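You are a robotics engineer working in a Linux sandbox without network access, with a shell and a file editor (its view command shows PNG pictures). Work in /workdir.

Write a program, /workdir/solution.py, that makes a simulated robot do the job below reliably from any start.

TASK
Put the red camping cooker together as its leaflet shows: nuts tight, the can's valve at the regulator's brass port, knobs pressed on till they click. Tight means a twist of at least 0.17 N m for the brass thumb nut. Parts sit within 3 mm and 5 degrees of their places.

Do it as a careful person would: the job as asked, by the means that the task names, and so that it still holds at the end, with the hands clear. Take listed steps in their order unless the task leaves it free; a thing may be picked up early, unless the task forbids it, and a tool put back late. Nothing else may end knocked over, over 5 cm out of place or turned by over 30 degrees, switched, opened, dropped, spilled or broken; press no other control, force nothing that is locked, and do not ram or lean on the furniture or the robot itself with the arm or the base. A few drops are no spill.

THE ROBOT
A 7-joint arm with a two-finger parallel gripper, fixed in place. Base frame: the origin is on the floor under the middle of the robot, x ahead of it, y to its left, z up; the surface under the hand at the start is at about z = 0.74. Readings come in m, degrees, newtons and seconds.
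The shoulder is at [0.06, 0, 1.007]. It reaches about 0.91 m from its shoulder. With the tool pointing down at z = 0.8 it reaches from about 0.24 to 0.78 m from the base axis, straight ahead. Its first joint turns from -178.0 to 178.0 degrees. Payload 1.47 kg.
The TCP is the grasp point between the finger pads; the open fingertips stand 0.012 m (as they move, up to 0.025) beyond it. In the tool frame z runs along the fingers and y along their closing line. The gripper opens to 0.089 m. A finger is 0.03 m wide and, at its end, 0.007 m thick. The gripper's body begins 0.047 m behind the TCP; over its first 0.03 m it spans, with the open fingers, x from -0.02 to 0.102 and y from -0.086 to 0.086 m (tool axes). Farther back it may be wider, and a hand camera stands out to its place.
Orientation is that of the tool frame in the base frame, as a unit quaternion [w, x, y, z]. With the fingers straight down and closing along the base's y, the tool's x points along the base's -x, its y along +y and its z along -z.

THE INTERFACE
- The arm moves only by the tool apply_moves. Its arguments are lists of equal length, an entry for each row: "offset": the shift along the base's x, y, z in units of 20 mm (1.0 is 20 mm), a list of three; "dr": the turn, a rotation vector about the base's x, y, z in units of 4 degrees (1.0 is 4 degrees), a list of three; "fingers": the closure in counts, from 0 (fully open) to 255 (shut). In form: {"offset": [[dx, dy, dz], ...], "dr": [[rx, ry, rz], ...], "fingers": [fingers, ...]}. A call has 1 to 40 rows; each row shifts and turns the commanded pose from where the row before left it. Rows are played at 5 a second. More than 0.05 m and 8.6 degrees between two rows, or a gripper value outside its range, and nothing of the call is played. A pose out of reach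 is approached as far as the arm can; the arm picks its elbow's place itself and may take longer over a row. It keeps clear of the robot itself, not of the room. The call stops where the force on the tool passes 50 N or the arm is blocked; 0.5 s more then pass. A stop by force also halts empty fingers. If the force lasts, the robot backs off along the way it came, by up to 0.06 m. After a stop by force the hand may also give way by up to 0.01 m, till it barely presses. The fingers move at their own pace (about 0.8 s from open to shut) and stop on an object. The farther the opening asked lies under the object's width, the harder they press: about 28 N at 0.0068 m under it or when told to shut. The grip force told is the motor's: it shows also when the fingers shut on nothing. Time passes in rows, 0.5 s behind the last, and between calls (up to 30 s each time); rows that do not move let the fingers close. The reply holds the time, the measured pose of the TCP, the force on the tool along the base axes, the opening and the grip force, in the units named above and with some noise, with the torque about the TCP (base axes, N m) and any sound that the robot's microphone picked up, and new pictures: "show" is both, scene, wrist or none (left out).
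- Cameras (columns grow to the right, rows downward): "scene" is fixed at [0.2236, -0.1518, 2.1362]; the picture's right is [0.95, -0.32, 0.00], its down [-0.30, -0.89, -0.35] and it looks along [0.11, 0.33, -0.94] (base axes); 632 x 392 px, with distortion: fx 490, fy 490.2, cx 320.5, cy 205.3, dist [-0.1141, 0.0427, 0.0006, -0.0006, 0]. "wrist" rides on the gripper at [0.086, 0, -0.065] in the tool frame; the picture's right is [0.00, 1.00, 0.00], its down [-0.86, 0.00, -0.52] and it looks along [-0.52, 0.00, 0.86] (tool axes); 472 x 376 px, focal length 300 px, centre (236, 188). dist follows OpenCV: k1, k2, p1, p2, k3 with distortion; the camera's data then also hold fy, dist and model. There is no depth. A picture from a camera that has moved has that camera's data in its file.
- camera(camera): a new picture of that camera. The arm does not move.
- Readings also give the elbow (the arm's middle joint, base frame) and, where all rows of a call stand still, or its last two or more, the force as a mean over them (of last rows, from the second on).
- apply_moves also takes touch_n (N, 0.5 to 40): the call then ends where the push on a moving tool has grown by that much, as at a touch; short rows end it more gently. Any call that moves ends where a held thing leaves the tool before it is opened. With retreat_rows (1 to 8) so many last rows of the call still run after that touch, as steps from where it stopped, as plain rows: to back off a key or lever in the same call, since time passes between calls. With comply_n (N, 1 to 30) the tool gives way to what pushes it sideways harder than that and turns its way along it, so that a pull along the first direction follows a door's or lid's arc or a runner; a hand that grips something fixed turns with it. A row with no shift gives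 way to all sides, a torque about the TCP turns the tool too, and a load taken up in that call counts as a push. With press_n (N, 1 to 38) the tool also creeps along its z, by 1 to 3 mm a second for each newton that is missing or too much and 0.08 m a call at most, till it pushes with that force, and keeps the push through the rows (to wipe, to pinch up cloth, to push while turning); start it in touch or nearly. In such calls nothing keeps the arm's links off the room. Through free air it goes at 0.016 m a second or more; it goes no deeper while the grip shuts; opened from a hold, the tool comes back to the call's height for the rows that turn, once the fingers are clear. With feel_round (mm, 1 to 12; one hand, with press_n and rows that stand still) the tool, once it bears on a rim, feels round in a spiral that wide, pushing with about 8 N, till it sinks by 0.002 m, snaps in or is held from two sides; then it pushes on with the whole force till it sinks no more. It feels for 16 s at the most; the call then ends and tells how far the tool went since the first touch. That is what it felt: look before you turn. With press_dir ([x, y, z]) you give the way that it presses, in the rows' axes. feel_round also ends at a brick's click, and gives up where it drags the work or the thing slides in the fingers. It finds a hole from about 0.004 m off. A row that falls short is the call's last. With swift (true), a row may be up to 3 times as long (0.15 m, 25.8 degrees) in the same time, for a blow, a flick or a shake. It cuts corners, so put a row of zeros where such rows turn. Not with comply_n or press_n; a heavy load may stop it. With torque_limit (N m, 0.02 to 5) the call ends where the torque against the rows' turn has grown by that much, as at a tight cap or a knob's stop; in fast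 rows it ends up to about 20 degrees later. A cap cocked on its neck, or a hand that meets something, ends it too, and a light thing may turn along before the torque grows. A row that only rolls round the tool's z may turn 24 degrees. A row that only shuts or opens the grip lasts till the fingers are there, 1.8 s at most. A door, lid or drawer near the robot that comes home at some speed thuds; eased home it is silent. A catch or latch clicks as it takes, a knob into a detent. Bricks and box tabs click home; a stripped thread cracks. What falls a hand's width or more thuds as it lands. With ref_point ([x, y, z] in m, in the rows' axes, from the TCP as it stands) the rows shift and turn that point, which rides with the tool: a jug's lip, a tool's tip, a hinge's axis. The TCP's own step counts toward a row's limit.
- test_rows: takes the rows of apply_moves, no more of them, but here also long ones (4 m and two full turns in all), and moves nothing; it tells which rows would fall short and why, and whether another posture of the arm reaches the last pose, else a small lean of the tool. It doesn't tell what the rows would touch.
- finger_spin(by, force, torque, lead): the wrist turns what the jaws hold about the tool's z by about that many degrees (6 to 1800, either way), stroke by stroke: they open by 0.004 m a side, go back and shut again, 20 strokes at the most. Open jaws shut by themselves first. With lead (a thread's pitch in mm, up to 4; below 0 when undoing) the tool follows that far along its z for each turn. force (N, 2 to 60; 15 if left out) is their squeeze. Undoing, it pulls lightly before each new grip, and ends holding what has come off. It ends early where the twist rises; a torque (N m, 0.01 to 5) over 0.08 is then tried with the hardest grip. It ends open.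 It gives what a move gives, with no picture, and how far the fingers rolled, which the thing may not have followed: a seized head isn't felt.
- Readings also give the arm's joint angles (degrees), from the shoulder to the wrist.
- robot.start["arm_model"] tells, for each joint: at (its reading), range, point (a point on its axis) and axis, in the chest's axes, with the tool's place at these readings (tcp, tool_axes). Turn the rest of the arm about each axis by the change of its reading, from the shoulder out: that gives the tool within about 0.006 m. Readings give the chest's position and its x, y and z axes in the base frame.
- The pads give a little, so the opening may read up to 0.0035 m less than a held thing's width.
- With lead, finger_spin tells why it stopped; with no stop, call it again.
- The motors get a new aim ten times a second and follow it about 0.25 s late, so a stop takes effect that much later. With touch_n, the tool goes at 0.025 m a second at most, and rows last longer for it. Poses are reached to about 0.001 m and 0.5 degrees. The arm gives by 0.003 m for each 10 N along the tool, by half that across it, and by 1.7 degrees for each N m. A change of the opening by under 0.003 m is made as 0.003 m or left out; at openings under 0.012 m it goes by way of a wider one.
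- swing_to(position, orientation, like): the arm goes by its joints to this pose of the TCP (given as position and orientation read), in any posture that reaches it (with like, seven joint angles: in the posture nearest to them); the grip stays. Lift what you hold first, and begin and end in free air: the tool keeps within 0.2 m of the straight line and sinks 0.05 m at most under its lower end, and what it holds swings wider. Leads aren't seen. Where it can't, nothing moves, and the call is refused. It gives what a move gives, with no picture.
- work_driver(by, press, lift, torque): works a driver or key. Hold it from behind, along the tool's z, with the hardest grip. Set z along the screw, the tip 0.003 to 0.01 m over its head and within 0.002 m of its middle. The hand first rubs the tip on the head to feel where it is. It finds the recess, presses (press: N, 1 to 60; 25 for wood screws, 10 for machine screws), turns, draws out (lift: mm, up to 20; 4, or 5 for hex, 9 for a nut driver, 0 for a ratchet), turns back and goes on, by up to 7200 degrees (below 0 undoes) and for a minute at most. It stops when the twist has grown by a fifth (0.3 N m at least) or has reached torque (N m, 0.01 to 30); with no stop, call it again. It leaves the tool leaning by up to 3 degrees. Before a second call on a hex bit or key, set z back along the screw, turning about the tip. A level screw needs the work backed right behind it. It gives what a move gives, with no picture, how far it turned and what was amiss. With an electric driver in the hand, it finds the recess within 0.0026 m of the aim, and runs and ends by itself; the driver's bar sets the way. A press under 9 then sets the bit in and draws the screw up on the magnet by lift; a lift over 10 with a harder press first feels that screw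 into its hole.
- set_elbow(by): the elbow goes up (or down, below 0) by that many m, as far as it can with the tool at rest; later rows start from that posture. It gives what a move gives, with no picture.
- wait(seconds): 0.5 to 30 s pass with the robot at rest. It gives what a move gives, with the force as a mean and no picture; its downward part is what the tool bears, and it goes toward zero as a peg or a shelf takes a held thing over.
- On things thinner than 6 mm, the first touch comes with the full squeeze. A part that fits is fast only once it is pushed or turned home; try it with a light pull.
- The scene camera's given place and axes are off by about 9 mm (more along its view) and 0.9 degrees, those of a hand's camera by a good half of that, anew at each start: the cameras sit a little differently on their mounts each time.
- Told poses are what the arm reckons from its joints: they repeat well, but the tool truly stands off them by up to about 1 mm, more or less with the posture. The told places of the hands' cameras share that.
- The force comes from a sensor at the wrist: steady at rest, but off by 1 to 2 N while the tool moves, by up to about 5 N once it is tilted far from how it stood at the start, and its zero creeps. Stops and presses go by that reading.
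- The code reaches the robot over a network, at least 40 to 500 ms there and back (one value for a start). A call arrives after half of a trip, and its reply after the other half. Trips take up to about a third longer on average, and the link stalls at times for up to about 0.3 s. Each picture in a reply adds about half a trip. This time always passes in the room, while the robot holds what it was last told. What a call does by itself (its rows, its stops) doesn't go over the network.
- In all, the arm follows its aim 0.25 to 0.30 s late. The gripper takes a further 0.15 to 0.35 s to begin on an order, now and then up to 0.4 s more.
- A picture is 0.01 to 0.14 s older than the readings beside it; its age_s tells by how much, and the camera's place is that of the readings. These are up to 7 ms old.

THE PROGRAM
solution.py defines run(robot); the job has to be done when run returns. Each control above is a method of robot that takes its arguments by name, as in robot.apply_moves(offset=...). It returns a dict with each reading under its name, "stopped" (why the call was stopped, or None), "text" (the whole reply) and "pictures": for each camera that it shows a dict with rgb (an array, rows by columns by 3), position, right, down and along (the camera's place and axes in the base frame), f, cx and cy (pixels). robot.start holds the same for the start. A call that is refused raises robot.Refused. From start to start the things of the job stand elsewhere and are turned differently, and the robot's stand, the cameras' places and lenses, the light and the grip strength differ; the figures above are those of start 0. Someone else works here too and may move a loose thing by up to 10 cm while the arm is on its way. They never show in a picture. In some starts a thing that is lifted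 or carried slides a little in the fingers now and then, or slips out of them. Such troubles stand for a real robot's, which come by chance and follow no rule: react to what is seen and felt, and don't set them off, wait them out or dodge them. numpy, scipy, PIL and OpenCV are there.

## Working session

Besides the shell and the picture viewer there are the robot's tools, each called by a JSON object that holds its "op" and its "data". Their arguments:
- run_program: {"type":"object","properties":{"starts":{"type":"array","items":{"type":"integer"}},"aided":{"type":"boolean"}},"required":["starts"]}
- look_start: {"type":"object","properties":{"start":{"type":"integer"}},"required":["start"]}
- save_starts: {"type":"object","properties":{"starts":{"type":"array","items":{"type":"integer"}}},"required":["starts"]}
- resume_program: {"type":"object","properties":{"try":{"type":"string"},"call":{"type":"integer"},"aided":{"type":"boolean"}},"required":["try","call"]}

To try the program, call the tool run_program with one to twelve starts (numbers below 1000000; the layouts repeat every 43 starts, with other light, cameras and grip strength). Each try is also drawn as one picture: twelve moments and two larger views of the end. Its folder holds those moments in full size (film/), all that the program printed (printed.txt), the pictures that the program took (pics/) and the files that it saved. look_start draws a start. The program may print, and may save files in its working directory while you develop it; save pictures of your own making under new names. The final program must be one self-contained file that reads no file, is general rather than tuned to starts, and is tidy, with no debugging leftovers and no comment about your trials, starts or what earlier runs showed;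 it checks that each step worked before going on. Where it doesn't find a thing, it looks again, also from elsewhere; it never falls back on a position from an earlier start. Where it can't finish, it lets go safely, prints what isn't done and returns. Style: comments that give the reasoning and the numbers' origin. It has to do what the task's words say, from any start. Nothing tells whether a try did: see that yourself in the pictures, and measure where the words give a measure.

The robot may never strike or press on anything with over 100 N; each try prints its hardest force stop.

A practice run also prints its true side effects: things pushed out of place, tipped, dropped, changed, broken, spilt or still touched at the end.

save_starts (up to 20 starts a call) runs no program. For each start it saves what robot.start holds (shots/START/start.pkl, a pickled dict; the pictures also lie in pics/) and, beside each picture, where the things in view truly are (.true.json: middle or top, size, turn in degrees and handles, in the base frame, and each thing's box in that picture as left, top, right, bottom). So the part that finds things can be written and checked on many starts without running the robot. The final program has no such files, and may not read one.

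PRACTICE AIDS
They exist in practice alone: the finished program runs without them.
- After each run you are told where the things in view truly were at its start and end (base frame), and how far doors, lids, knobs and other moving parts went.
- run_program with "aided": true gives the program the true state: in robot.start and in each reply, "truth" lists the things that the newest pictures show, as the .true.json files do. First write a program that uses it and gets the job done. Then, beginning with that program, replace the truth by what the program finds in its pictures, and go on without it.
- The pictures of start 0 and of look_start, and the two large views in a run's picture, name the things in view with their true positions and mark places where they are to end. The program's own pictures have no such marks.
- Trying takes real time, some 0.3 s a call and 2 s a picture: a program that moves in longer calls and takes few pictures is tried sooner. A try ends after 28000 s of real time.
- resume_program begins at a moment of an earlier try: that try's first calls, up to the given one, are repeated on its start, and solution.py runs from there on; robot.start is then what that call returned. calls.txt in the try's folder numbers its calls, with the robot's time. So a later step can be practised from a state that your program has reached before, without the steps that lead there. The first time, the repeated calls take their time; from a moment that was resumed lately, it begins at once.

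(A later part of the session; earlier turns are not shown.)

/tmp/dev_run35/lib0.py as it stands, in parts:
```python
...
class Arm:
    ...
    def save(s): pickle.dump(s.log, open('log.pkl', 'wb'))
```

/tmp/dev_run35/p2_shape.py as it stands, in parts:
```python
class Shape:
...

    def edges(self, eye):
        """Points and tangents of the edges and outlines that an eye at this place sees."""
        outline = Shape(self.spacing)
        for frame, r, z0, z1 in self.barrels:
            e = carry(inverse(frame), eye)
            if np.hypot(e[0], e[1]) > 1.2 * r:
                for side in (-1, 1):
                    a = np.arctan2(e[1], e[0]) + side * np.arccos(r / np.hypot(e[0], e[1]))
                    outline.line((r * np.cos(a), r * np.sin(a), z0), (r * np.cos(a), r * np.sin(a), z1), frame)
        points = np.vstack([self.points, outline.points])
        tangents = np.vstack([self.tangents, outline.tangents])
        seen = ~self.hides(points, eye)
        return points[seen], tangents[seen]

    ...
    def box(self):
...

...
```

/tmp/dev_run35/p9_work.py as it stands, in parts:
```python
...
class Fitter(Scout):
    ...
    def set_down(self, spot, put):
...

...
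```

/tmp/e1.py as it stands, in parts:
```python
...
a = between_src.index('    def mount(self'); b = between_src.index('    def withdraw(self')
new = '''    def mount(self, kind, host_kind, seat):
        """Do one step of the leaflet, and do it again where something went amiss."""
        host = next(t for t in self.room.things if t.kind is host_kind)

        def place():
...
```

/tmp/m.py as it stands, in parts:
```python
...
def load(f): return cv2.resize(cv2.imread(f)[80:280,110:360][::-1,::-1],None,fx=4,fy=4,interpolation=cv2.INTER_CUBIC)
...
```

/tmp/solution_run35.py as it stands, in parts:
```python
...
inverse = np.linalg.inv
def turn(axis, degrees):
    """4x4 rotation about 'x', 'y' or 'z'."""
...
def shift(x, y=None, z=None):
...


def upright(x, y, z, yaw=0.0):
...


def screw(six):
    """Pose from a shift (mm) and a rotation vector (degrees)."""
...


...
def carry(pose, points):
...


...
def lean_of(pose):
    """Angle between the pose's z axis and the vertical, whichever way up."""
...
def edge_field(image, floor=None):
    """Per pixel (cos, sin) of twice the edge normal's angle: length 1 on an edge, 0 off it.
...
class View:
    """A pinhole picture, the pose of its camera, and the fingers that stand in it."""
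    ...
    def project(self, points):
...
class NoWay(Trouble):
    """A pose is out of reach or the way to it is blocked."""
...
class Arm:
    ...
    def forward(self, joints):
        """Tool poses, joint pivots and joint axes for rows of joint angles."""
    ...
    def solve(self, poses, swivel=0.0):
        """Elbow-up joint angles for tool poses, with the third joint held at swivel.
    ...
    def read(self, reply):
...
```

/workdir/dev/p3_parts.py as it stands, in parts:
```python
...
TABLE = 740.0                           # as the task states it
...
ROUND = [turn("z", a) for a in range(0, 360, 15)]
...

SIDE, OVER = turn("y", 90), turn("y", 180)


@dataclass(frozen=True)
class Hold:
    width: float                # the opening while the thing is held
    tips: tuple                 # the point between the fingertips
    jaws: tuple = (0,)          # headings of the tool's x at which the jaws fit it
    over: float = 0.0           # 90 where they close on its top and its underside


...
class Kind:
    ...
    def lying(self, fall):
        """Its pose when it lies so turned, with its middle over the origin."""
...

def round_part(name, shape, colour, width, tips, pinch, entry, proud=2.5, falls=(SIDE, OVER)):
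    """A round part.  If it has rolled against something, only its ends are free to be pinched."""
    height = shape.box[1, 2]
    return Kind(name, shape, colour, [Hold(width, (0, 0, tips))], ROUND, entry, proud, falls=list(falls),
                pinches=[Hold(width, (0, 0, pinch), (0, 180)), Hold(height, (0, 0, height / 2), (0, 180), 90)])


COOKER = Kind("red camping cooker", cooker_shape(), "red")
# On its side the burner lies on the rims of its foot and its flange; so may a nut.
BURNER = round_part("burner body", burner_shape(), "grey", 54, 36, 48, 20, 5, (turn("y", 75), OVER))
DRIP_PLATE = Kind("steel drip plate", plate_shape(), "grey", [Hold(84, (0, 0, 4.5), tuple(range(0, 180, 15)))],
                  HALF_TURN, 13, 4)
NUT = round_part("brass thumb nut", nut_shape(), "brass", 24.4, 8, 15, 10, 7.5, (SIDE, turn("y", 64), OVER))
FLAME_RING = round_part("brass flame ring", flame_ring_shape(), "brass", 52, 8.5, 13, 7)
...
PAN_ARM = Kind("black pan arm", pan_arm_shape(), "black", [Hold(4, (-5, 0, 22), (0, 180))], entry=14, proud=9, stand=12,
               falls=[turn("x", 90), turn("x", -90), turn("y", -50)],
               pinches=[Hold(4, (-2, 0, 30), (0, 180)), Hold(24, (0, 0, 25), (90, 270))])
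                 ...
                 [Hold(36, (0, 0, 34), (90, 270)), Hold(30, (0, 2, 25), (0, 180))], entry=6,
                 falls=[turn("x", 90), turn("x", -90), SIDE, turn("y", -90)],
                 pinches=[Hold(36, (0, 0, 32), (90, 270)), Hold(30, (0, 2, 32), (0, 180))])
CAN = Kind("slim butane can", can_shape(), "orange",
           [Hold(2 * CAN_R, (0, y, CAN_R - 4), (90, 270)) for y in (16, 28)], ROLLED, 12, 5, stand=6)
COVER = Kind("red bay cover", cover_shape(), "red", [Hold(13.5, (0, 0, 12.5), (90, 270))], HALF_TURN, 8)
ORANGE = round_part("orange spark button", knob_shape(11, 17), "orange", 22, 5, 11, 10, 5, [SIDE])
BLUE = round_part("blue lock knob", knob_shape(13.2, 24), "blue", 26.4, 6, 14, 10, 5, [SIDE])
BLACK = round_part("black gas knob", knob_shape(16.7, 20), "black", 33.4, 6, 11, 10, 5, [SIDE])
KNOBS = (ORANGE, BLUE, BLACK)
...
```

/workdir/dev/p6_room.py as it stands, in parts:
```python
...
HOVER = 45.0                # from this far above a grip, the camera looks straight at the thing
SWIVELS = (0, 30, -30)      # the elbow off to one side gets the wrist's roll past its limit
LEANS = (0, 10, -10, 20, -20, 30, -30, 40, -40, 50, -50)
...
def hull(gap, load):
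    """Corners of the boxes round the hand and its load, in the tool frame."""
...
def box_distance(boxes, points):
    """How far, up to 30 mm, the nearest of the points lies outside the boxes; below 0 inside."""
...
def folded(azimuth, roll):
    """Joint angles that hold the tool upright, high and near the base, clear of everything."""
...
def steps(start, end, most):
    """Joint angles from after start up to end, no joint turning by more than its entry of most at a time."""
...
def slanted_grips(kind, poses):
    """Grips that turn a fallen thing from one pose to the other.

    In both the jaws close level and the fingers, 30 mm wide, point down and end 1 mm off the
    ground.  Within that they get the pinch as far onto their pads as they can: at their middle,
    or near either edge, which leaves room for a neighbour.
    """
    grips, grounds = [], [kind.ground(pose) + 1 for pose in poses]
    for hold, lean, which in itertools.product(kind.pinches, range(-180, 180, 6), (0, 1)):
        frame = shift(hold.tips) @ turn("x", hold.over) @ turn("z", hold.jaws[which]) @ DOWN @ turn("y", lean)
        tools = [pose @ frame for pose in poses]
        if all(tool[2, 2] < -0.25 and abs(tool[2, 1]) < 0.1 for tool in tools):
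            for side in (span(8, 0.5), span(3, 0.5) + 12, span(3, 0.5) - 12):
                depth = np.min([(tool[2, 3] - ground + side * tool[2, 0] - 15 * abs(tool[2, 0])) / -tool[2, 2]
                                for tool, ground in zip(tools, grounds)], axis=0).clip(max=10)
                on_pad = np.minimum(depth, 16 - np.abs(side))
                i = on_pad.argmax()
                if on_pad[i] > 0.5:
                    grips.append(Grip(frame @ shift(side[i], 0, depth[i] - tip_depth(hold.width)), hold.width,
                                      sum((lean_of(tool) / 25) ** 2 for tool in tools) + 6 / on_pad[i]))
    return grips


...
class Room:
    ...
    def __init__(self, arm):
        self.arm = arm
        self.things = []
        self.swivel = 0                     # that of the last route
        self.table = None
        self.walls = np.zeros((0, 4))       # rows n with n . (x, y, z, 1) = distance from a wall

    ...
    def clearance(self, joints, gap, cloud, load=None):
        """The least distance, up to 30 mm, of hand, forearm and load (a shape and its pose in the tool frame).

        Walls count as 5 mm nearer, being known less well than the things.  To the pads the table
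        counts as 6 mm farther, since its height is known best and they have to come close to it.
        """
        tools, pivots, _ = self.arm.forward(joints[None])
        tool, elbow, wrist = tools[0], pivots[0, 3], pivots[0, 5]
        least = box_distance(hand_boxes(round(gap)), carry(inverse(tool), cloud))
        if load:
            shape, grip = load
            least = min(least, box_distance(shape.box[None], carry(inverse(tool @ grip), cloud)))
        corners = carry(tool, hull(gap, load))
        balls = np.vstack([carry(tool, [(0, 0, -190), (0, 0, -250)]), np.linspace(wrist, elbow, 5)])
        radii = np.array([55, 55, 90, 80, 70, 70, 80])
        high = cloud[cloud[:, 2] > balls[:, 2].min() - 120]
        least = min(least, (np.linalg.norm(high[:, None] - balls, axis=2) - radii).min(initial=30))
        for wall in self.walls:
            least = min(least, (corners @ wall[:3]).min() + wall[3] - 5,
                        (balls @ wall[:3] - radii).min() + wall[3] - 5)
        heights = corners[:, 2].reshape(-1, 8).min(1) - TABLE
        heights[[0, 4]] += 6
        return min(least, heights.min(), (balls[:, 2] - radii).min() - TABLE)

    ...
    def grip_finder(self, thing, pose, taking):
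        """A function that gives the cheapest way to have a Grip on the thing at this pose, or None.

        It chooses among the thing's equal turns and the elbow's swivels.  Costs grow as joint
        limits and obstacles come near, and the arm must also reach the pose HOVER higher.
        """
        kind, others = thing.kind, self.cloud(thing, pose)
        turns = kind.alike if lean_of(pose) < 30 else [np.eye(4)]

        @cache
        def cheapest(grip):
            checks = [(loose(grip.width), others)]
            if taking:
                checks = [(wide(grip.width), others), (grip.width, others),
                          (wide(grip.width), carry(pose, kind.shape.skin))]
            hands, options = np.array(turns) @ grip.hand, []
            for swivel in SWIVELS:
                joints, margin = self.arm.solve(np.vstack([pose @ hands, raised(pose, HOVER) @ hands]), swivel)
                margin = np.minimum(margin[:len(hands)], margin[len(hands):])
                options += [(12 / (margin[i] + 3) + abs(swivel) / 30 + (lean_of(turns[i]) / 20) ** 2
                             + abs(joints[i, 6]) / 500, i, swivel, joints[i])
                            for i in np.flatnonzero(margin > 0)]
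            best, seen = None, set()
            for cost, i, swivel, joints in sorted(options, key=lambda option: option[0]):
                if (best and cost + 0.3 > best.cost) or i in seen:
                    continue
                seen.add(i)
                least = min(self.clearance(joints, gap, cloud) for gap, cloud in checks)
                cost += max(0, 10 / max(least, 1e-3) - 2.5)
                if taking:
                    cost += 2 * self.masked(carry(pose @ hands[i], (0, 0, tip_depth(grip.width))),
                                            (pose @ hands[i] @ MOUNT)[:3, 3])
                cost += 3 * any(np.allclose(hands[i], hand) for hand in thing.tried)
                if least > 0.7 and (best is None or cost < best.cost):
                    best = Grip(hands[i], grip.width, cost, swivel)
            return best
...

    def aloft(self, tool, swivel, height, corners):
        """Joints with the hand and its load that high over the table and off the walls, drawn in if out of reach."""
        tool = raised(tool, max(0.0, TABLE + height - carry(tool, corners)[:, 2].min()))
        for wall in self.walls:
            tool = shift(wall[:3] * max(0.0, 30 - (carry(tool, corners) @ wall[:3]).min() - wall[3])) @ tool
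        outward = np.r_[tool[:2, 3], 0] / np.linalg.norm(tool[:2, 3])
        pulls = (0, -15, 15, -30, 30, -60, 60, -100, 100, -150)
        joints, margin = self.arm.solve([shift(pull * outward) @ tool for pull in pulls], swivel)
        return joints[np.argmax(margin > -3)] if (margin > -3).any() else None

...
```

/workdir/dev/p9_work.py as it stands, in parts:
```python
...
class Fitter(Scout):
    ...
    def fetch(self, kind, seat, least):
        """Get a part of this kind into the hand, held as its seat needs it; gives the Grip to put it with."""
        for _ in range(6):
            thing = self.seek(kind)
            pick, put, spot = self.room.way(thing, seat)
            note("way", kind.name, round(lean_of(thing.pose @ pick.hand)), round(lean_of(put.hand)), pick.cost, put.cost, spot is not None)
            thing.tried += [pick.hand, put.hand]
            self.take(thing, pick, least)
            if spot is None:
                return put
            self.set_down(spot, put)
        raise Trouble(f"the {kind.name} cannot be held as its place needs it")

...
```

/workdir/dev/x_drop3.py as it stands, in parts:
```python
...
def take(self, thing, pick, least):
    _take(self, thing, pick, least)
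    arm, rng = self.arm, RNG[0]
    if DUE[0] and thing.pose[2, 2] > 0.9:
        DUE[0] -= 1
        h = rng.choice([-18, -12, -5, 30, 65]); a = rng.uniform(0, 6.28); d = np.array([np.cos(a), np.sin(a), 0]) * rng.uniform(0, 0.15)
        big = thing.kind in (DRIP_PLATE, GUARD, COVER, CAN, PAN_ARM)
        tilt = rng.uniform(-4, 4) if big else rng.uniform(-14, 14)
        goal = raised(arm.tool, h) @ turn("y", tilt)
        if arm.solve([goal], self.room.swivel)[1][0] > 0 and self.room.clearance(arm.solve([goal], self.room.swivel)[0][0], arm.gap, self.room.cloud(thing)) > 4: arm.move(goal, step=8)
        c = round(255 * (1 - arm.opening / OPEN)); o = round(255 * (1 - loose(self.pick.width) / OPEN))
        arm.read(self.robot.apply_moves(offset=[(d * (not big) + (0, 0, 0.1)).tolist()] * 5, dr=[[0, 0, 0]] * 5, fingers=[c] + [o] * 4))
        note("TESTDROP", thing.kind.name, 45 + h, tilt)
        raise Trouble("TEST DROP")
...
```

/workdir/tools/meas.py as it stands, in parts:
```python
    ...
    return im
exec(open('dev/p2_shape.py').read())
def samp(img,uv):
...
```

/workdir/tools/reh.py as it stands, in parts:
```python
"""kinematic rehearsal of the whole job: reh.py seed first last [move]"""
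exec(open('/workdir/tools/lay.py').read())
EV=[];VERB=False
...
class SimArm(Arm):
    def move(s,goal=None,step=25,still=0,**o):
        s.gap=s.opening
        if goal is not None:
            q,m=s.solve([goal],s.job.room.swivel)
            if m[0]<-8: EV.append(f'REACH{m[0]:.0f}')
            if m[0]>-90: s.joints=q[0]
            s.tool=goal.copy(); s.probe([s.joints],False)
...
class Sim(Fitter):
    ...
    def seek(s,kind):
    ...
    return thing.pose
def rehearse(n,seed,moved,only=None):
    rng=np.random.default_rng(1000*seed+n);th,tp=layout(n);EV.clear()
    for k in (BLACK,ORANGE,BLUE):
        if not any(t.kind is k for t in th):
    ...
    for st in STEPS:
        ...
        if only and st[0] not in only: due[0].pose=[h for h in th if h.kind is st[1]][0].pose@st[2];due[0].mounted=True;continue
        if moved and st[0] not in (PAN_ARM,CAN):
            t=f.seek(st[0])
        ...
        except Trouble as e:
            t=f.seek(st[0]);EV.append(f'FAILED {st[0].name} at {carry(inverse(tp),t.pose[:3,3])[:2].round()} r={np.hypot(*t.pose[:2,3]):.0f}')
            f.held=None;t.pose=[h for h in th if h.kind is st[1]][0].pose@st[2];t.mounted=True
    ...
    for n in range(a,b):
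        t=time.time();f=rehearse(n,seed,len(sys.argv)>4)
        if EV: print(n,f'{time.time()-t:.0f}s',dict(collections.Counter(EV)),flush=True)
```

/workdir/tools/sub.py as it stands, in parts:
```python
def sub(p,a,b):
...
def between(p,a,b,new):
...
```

```bash
cd /workdir && python - <<'E'
exec(open('tools/sub.py').read())
sub('p3_parts.py','''    over: float = 0.0           # 90 where they close on its top and its underside
''','''    lying: float = 0.0          # the lean of the thing in which those headings count
''')
between('p3_parts.py','def round_part(','COOKER = Kind','''def round_part(name, shape, colour, width, tips, pinch, entry, proud=2.5, leans=(90,)):
    """A round part; leans are those at which it lies.  Rolled against something, only its ends are free."""
    height = shape.box[1, 2]
    ends = [Hold(height, (0, 0, height / 2), (90, 270), lean) for lean in leans]
    return Kind(name, shape, colour, [Hold(width, (0, 0, tips))], ROUND, entry, proud,
                falls=[turn("y", lean) for lean in (*leans, 180)], pinches=[Hold(width, (0, 0, pinch), (0, 180))] + ends)


''')
sub('p3_parts.py','20, 5, (turn("y", 75), OVER))','20, 5, (75,))')
sub('p3_parts.py','7.5, (SIDE, turn("y", 64), OVER))','7.5, (90, 64))')
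sub('p3_parts.py','5, 11, 10, 5, [SIDE])','5, 11, 10, 5)')
sub('p3_parts.py','6, 14, 10, 5, [SIDE])','6, 14, 10, 5)')
sub('p3_parts.py','6, 11, 10, 5, [SIDE])','6, 11, 10, 5)')
sub('p3_parts.py','turn("x", -90), SIDE, turn("y", -90)]','turn("x", -90), turn("y", 90), turn("y", -90)]')
sub('p3_parts.py','''

SIDE, OVER = turn("y", 90), turn("y", 180)
''','')
sub('p6_room.py','turn("x", hold.over) @','turn("y", -hold.lying) @')
sub('p2_shape.py','''    def edges(self, eye):''','''    def distance(self, points):
        """How far, up to 30 mm, the nearest of the points lies outside the solids; below 0 inside."""
        points, least = points[((points > self.box[0] - 30) & (points < self.box[1] + 30)).all(1)], 30.0
        for frame, low, high, r, sign in self.solids:
            if sign > 0:
                p = carry(inverse(frame), points)
                gaps = np.maximum(low - p, p - high).max(1)
                least = (gaps if r is None else np.maximum(gaps, np.hypot(p[:, 0], p[:, 1]) - r)).min(initial=least)
        return least

    def edges(self, eye):''')
sub('p6_room.py','''box_distance(shape.box[None], carry(inverse(tool @ grip), cloud)))''','''shape.distance(carry(inverse(tool @ grip), cloud)))''')
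sub('p6_room.py','''        self.swivel = 0                     # that of the last route
''','')
sub('p6_room.py','''        turns = kind.alike if lean_of(pose) < 30 else [np.eye(4)]

''','''
''')
sub('p6_room.py','''            hands, options = np.array(turns) @ grip.hand, []
            for swivel in SWIVELS:
''','''            hands, options = np.array(kind.alike) @ grip.hand, []
            # What is round and lies may also be taken with the jaws tilted, by up to 37 degrees.
            hands = hands[[tool[2, 2] < -0.25 and abs(tool[2, 1]) < 0.6 for tool in pose @ hands]]
            tilts = np.degrees(np.arcsin((pose @ hands)[:, 2, 1]))
            for swivel in SWIVELS if len(hands) else ():
''')
sub('p6_room.py','''(lean_of(turns[i]) / 20) ** 2
''','''(tilts[i] / 20) ** 2
''')
between('p6_room.py','    def aloft(',None,'''    def climb(self, joints, room, corners):
        """A way up from these joint angles to 300 mm, as (height of hand and load over the table, joints).

        Where straight up is tight or out of reach, the hand sidesteps and straightens as it rises.
        """
        tool, way = self.arm.forward(joints[None])[0][0], []
        while True:
            way.append((carry(tool, corners)[:, 2].min() - TABLE, joints))
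            if way[-1][0] > 300:
                return way
            straighter = tool @ screw((0, 0, 0, *8 * np.cross((0, 0, -1), tool[2, :3])))
            tools = [shift(x, y, 15) @ t for t in (tool, straighter) for x in (0, -11, 11) for y in (0, -11, 11)]
            options, margins = self.arm.solve(tools, joints[2])
            merits = []
            for q, margin in zip(options, margins):
                merits.append(min(room(q), AMPLE) + 3 * min(margin, 0) - 0.05 * len(merits))
                if merits[-1] > AMPLE - 1:
                    break
            best = np.argmax(merits)
            if margins[best] < -8 or room(options[best]) < min(1, room(joints) - 0.5):
                return way
            tool, joints = tools[best], options[best]

    def route(self, goal, swivel, held=None, load=None):
        """Joint angles to swing through on the way to the goal: up, across as low as is clear, and down.

        The least height, 75 mm, passes over any loose part, also one that has been moved unseen.
        """
        arm, cloud, corners = self.arm, self.cloud(held), hull(self.arm.gap, load)
        room = partial(self.clearance, gap=arm.gap, cloud=cloud, load=load)

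        def clear(stops, need):
            return all(room(q) > need for a, b in zip(stops, stops[1:]) for q in steps(a, b, (2, 2, 3, 3, 6, 6, 12)))

        def pruned(stops):
            if len(stops) < 3 or clear([stops[0], stops[-1]], min(AMPLE, *map(room, stops)) - 1):
                return [stops[0], stops[-1]]
            return pruned(stops[:len(stops) // 2 + 1]) + pruned(stops[len(stops) // 2:])

        joints, margin = arm.solve([goal], swivel)
        if margin[0] < -5 or room(joints[0]) < 0:
            raise NoWay("a pose is out of reach or there is no room at it")
        climbs = [self.climb(q, room, corners) for q in (arm.joints, joints[0])]
        for need, drawn_in, height in itertools.product((AMPLE - 2, 6), (False, True), (75, 110, 150, 220, 300)):
            up, down = ([q for _, q in way[:1 + sum(h < height for h, _ in way)]] for way in climbs)
            across = [folded(q[0] + 0.8 * q[2], q[6]) for q in (up[-1], down[-1]) if drawn_in]
            if clear([up[-1], *across, down[-1]], need):
                stops = pruned(up) + across + pruned(down)[::-1]
                # A swing may stray only 0.2 m from the straight line, so wide ones are split.
                return [q for a, b in zip(stops, stops[1:]) if np.abs(b - a).max() > 1
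                        for q in steps(a, b, (55,) + (360,) * 6)]
        raise NoWay("there is no clear way for the arm")
''')
sub('p6_room.py','''SWIVELS = (0''','''AMPLE = 22.0                # room to spare on the way, over all errors of the survey
SWIVELS = (0''')
sub('p9_work.py','''            self.take(thing, pick, least)
            if spot is None:
                return put
            self.set_down(spot, put)
''','''            fallen = thing.pose[2, 2] < 0.9
            self.take(thing, pick, least)
            if spot is None:
                return put
            self.set_down(spot, put)
            thing.lost = fallen             # it may have rolled or toppled, or have lain the other way round
''')
s=open('tools/reh.py').read()
s=s.replace("s.solve([goal],s.job.room.swivel)","s.solve([goal],s.joints[2])")
s=s.replace("""def rehearse(n,seed,moved,only=None):""","""def dropped(th,tp,t,rng):
    k=t.kind;rests=[np.eye(4)]*(k is not PAN_ARM)+[k.lying(f) for f in k.falls]*2
    tree=cKDTree(np.vstack([carry(o.pose,o.kind.shape.skin) for o in th if o is not t])[:,:2])
    for _ in range(300):
        rest=rests[rng.integers(len(rests))];a=rng.uniform(0,360);best=None
        for d in np.arange(0,rng.uniform(10,150),2):
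            p=upright(*t.pose[:2,3],TABLE,a)@shift(0,d,0)@rest;l=carry(inverse(tp),p[:3,3])
            ok=tree.query(carry(p,k.shape.skin)[:,:2])[0].min()>2.5 and abs(l[0])<435 and abs(l[1])<335
            if ok: best=p
            elif best is not None: break
        if best is not None: return best
def rehearse(n,seed,moved,only=None):""")
s=s.replace("        if moved and st[0] not in (PAN_ARM,CAN):","""        if moved=='drop':
            t=f.seek(st[0]);t.pose=dropped(f.room.things,tp,t,rng);f.first=t.pose;EV.append('n')
        elif moved and st[0] not in (PAN_ARM,CAN):""")
s=s.replace("r={np.hypot(*t.pose[:2,3]):.0f}')","r={np.hypot(*t.pose[:2,3]):.0f} tilt={np.degrees(np.arccos(t.pose[2,2].clip(-1,1))):.0f}')")
s=s.replace("f=rehearse(n,seed,len(sys.argv)>4)","f=rehearse(n,seed,len(sys.argv)>4 and sys.argv[4],[globals()[k] for k in sys.argv[5:]])")
open('tools/reh.py','w').write(s)
E
sed -i 's/self.room.swivel/arm.joints[2]/g' dev/x_drop3.py; ./build.sh; export OMP_NUM_THREADS=1 OPENBLAS_NUM_THREADS=1; (timeout 500 python tools/reh.py 3 42 43 move > /tmp/r1.txt 2>&1 & timeout 500 python tools/reh.py 1 19 23 > /tmp/r2.txt 2>&1; wait); cat /tmp/r1.txt /tmp/r2.txt | cut -c1-260
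```

```text
20 42s {'stop:nut': 1}
```

```bash
cd /workdir && cat > tools/seen.py <<'E'
exec(open('/workdir/tools/lay.py').read())
from PIL import Image
def seen(run,s):
    S=pickle.load(open(f'/workdir/runs/{run:03d}_start{s}/seen.pkl','rb'))
    for e in S:
        V=[]
        for im,pose,tool,gap,f in e['views']:
            v=View(dict(rgb=im,f=f,cx=236.,cy=188.),pose,tool,gap);v.image=im.astype('f');v.field,v.floor=edge_field(v.image);V.append(v)
        e['V']=V
    return [e for e in S if e['V']]
def crop(v,p,half=45,out=180):
    u=v.project(p);h=half*v.f/np.linalg.norm(v.pose[:3,3]-p)
    M=np.array([[2*h/out,0,u[0]-h],[0,2*h/out,u[1]-h]]);im=cv2.warpAffine(v.image,M,(out,out),flags=cv2.INTER_CUBIC|cv2.WARP_INVERSE_MAP)
    return (im*215/np.percentile(v.image,90)).clip(0,255).astype('u1')
E
cat > /tmp/g.py <<'E'
exec(open('/workdir/tools/seen.py').read())
import re
ims=[];lab=[]
for s in (48,49,51,52):
    txt=open(f'/workdir/runs/036_start{s}/notes.txt').read()
    for name in (ORANGE.name,BLUE.name,BLACK.name):
        F=re.findall(rf'found {name} \[(.*?)\]',txt)[1:]
        E=[e for e in seen(36,s) if e['kind']==name]
        for e,p in list(zip(E,F))[:1]:
            p=np.array(p.split(),float);lying=p[2]>741;p[2]=750
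            if lying:
                for v in e['V'][:3]: ims.append(crop(v,p,35,150));lab.append(f'{s}')
while len(ims)%9: ims.append(ims[0]*0)
Image.fromarray(np.vstack([np.hstack(ims[i:i+9]) for i in range(0,len(ims),9)])).save('/workdir/v/a.png');print(lab)
E
python /tmp/g.py
```

```text
['49', '49', '49', '49', '49', '49', '51', '51', '51', '52', '52', '52', '52', '52', '52']
```

View /workdir/v/a.png

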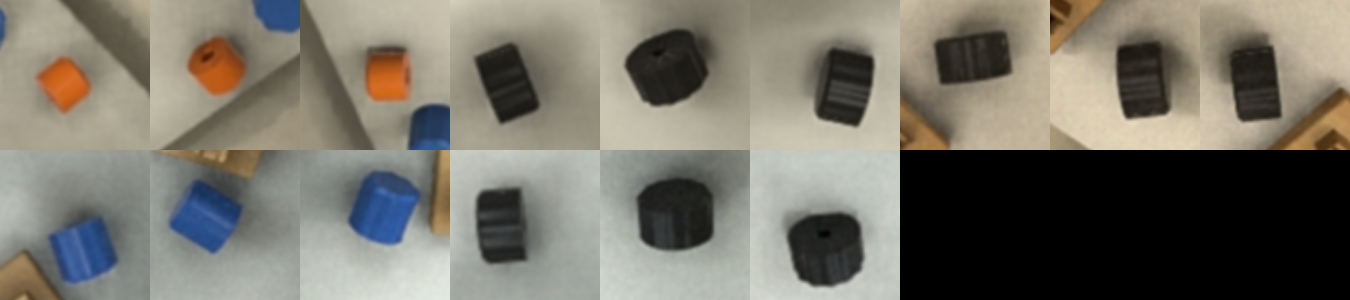

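```bash
cd /workdir && ls && wc -l dev/*.py && cat build.sh
```

```text
build.sh
dev
pics
runs
shots
solution.py
start0
tools
v
    12 dev/e1.py
    35 dev/e2.py
    36 dev/e3.py
    23 dev/kin.py
    52 dev/lib0.py
    14 dev/p0_head.py
    62 dev/p1_geom.py
   126 dev/p2_shape.py
   282 dev/p3_parts.py
   236 dev/p4_vision.py
   148 dev/p5_arm.py
   290 dev/p6_room.py
   156 dev/p7_search.py
   267 dev/p8_job.py
   294 dev/p9_work.py
    59 dev/x_a1.py
    14 dev/x_a2.py
    17 dev/x_a3.py
     8 dev/x_a4.py
    11 dev/x_a5.py
     4 dev/x_a6.py
    50 dev/x_dev.py
    23 dev/x_drop.py
    22 dev/x_drop2.py
    51 dev/x_drop3.py
  2292 total
#!/bin/bash
# ./build.sh: dev build with notes;  ./build.sh final: without them;  other args: extra dev files
cd /workdir
if [ "$1" = final ]; then cat dev/p?_*.py | grep -vE '^\s*note\(' > solution.py; else cat dev/p?_*.py dev/x_dev.py "$@" > solution.py; fi
```

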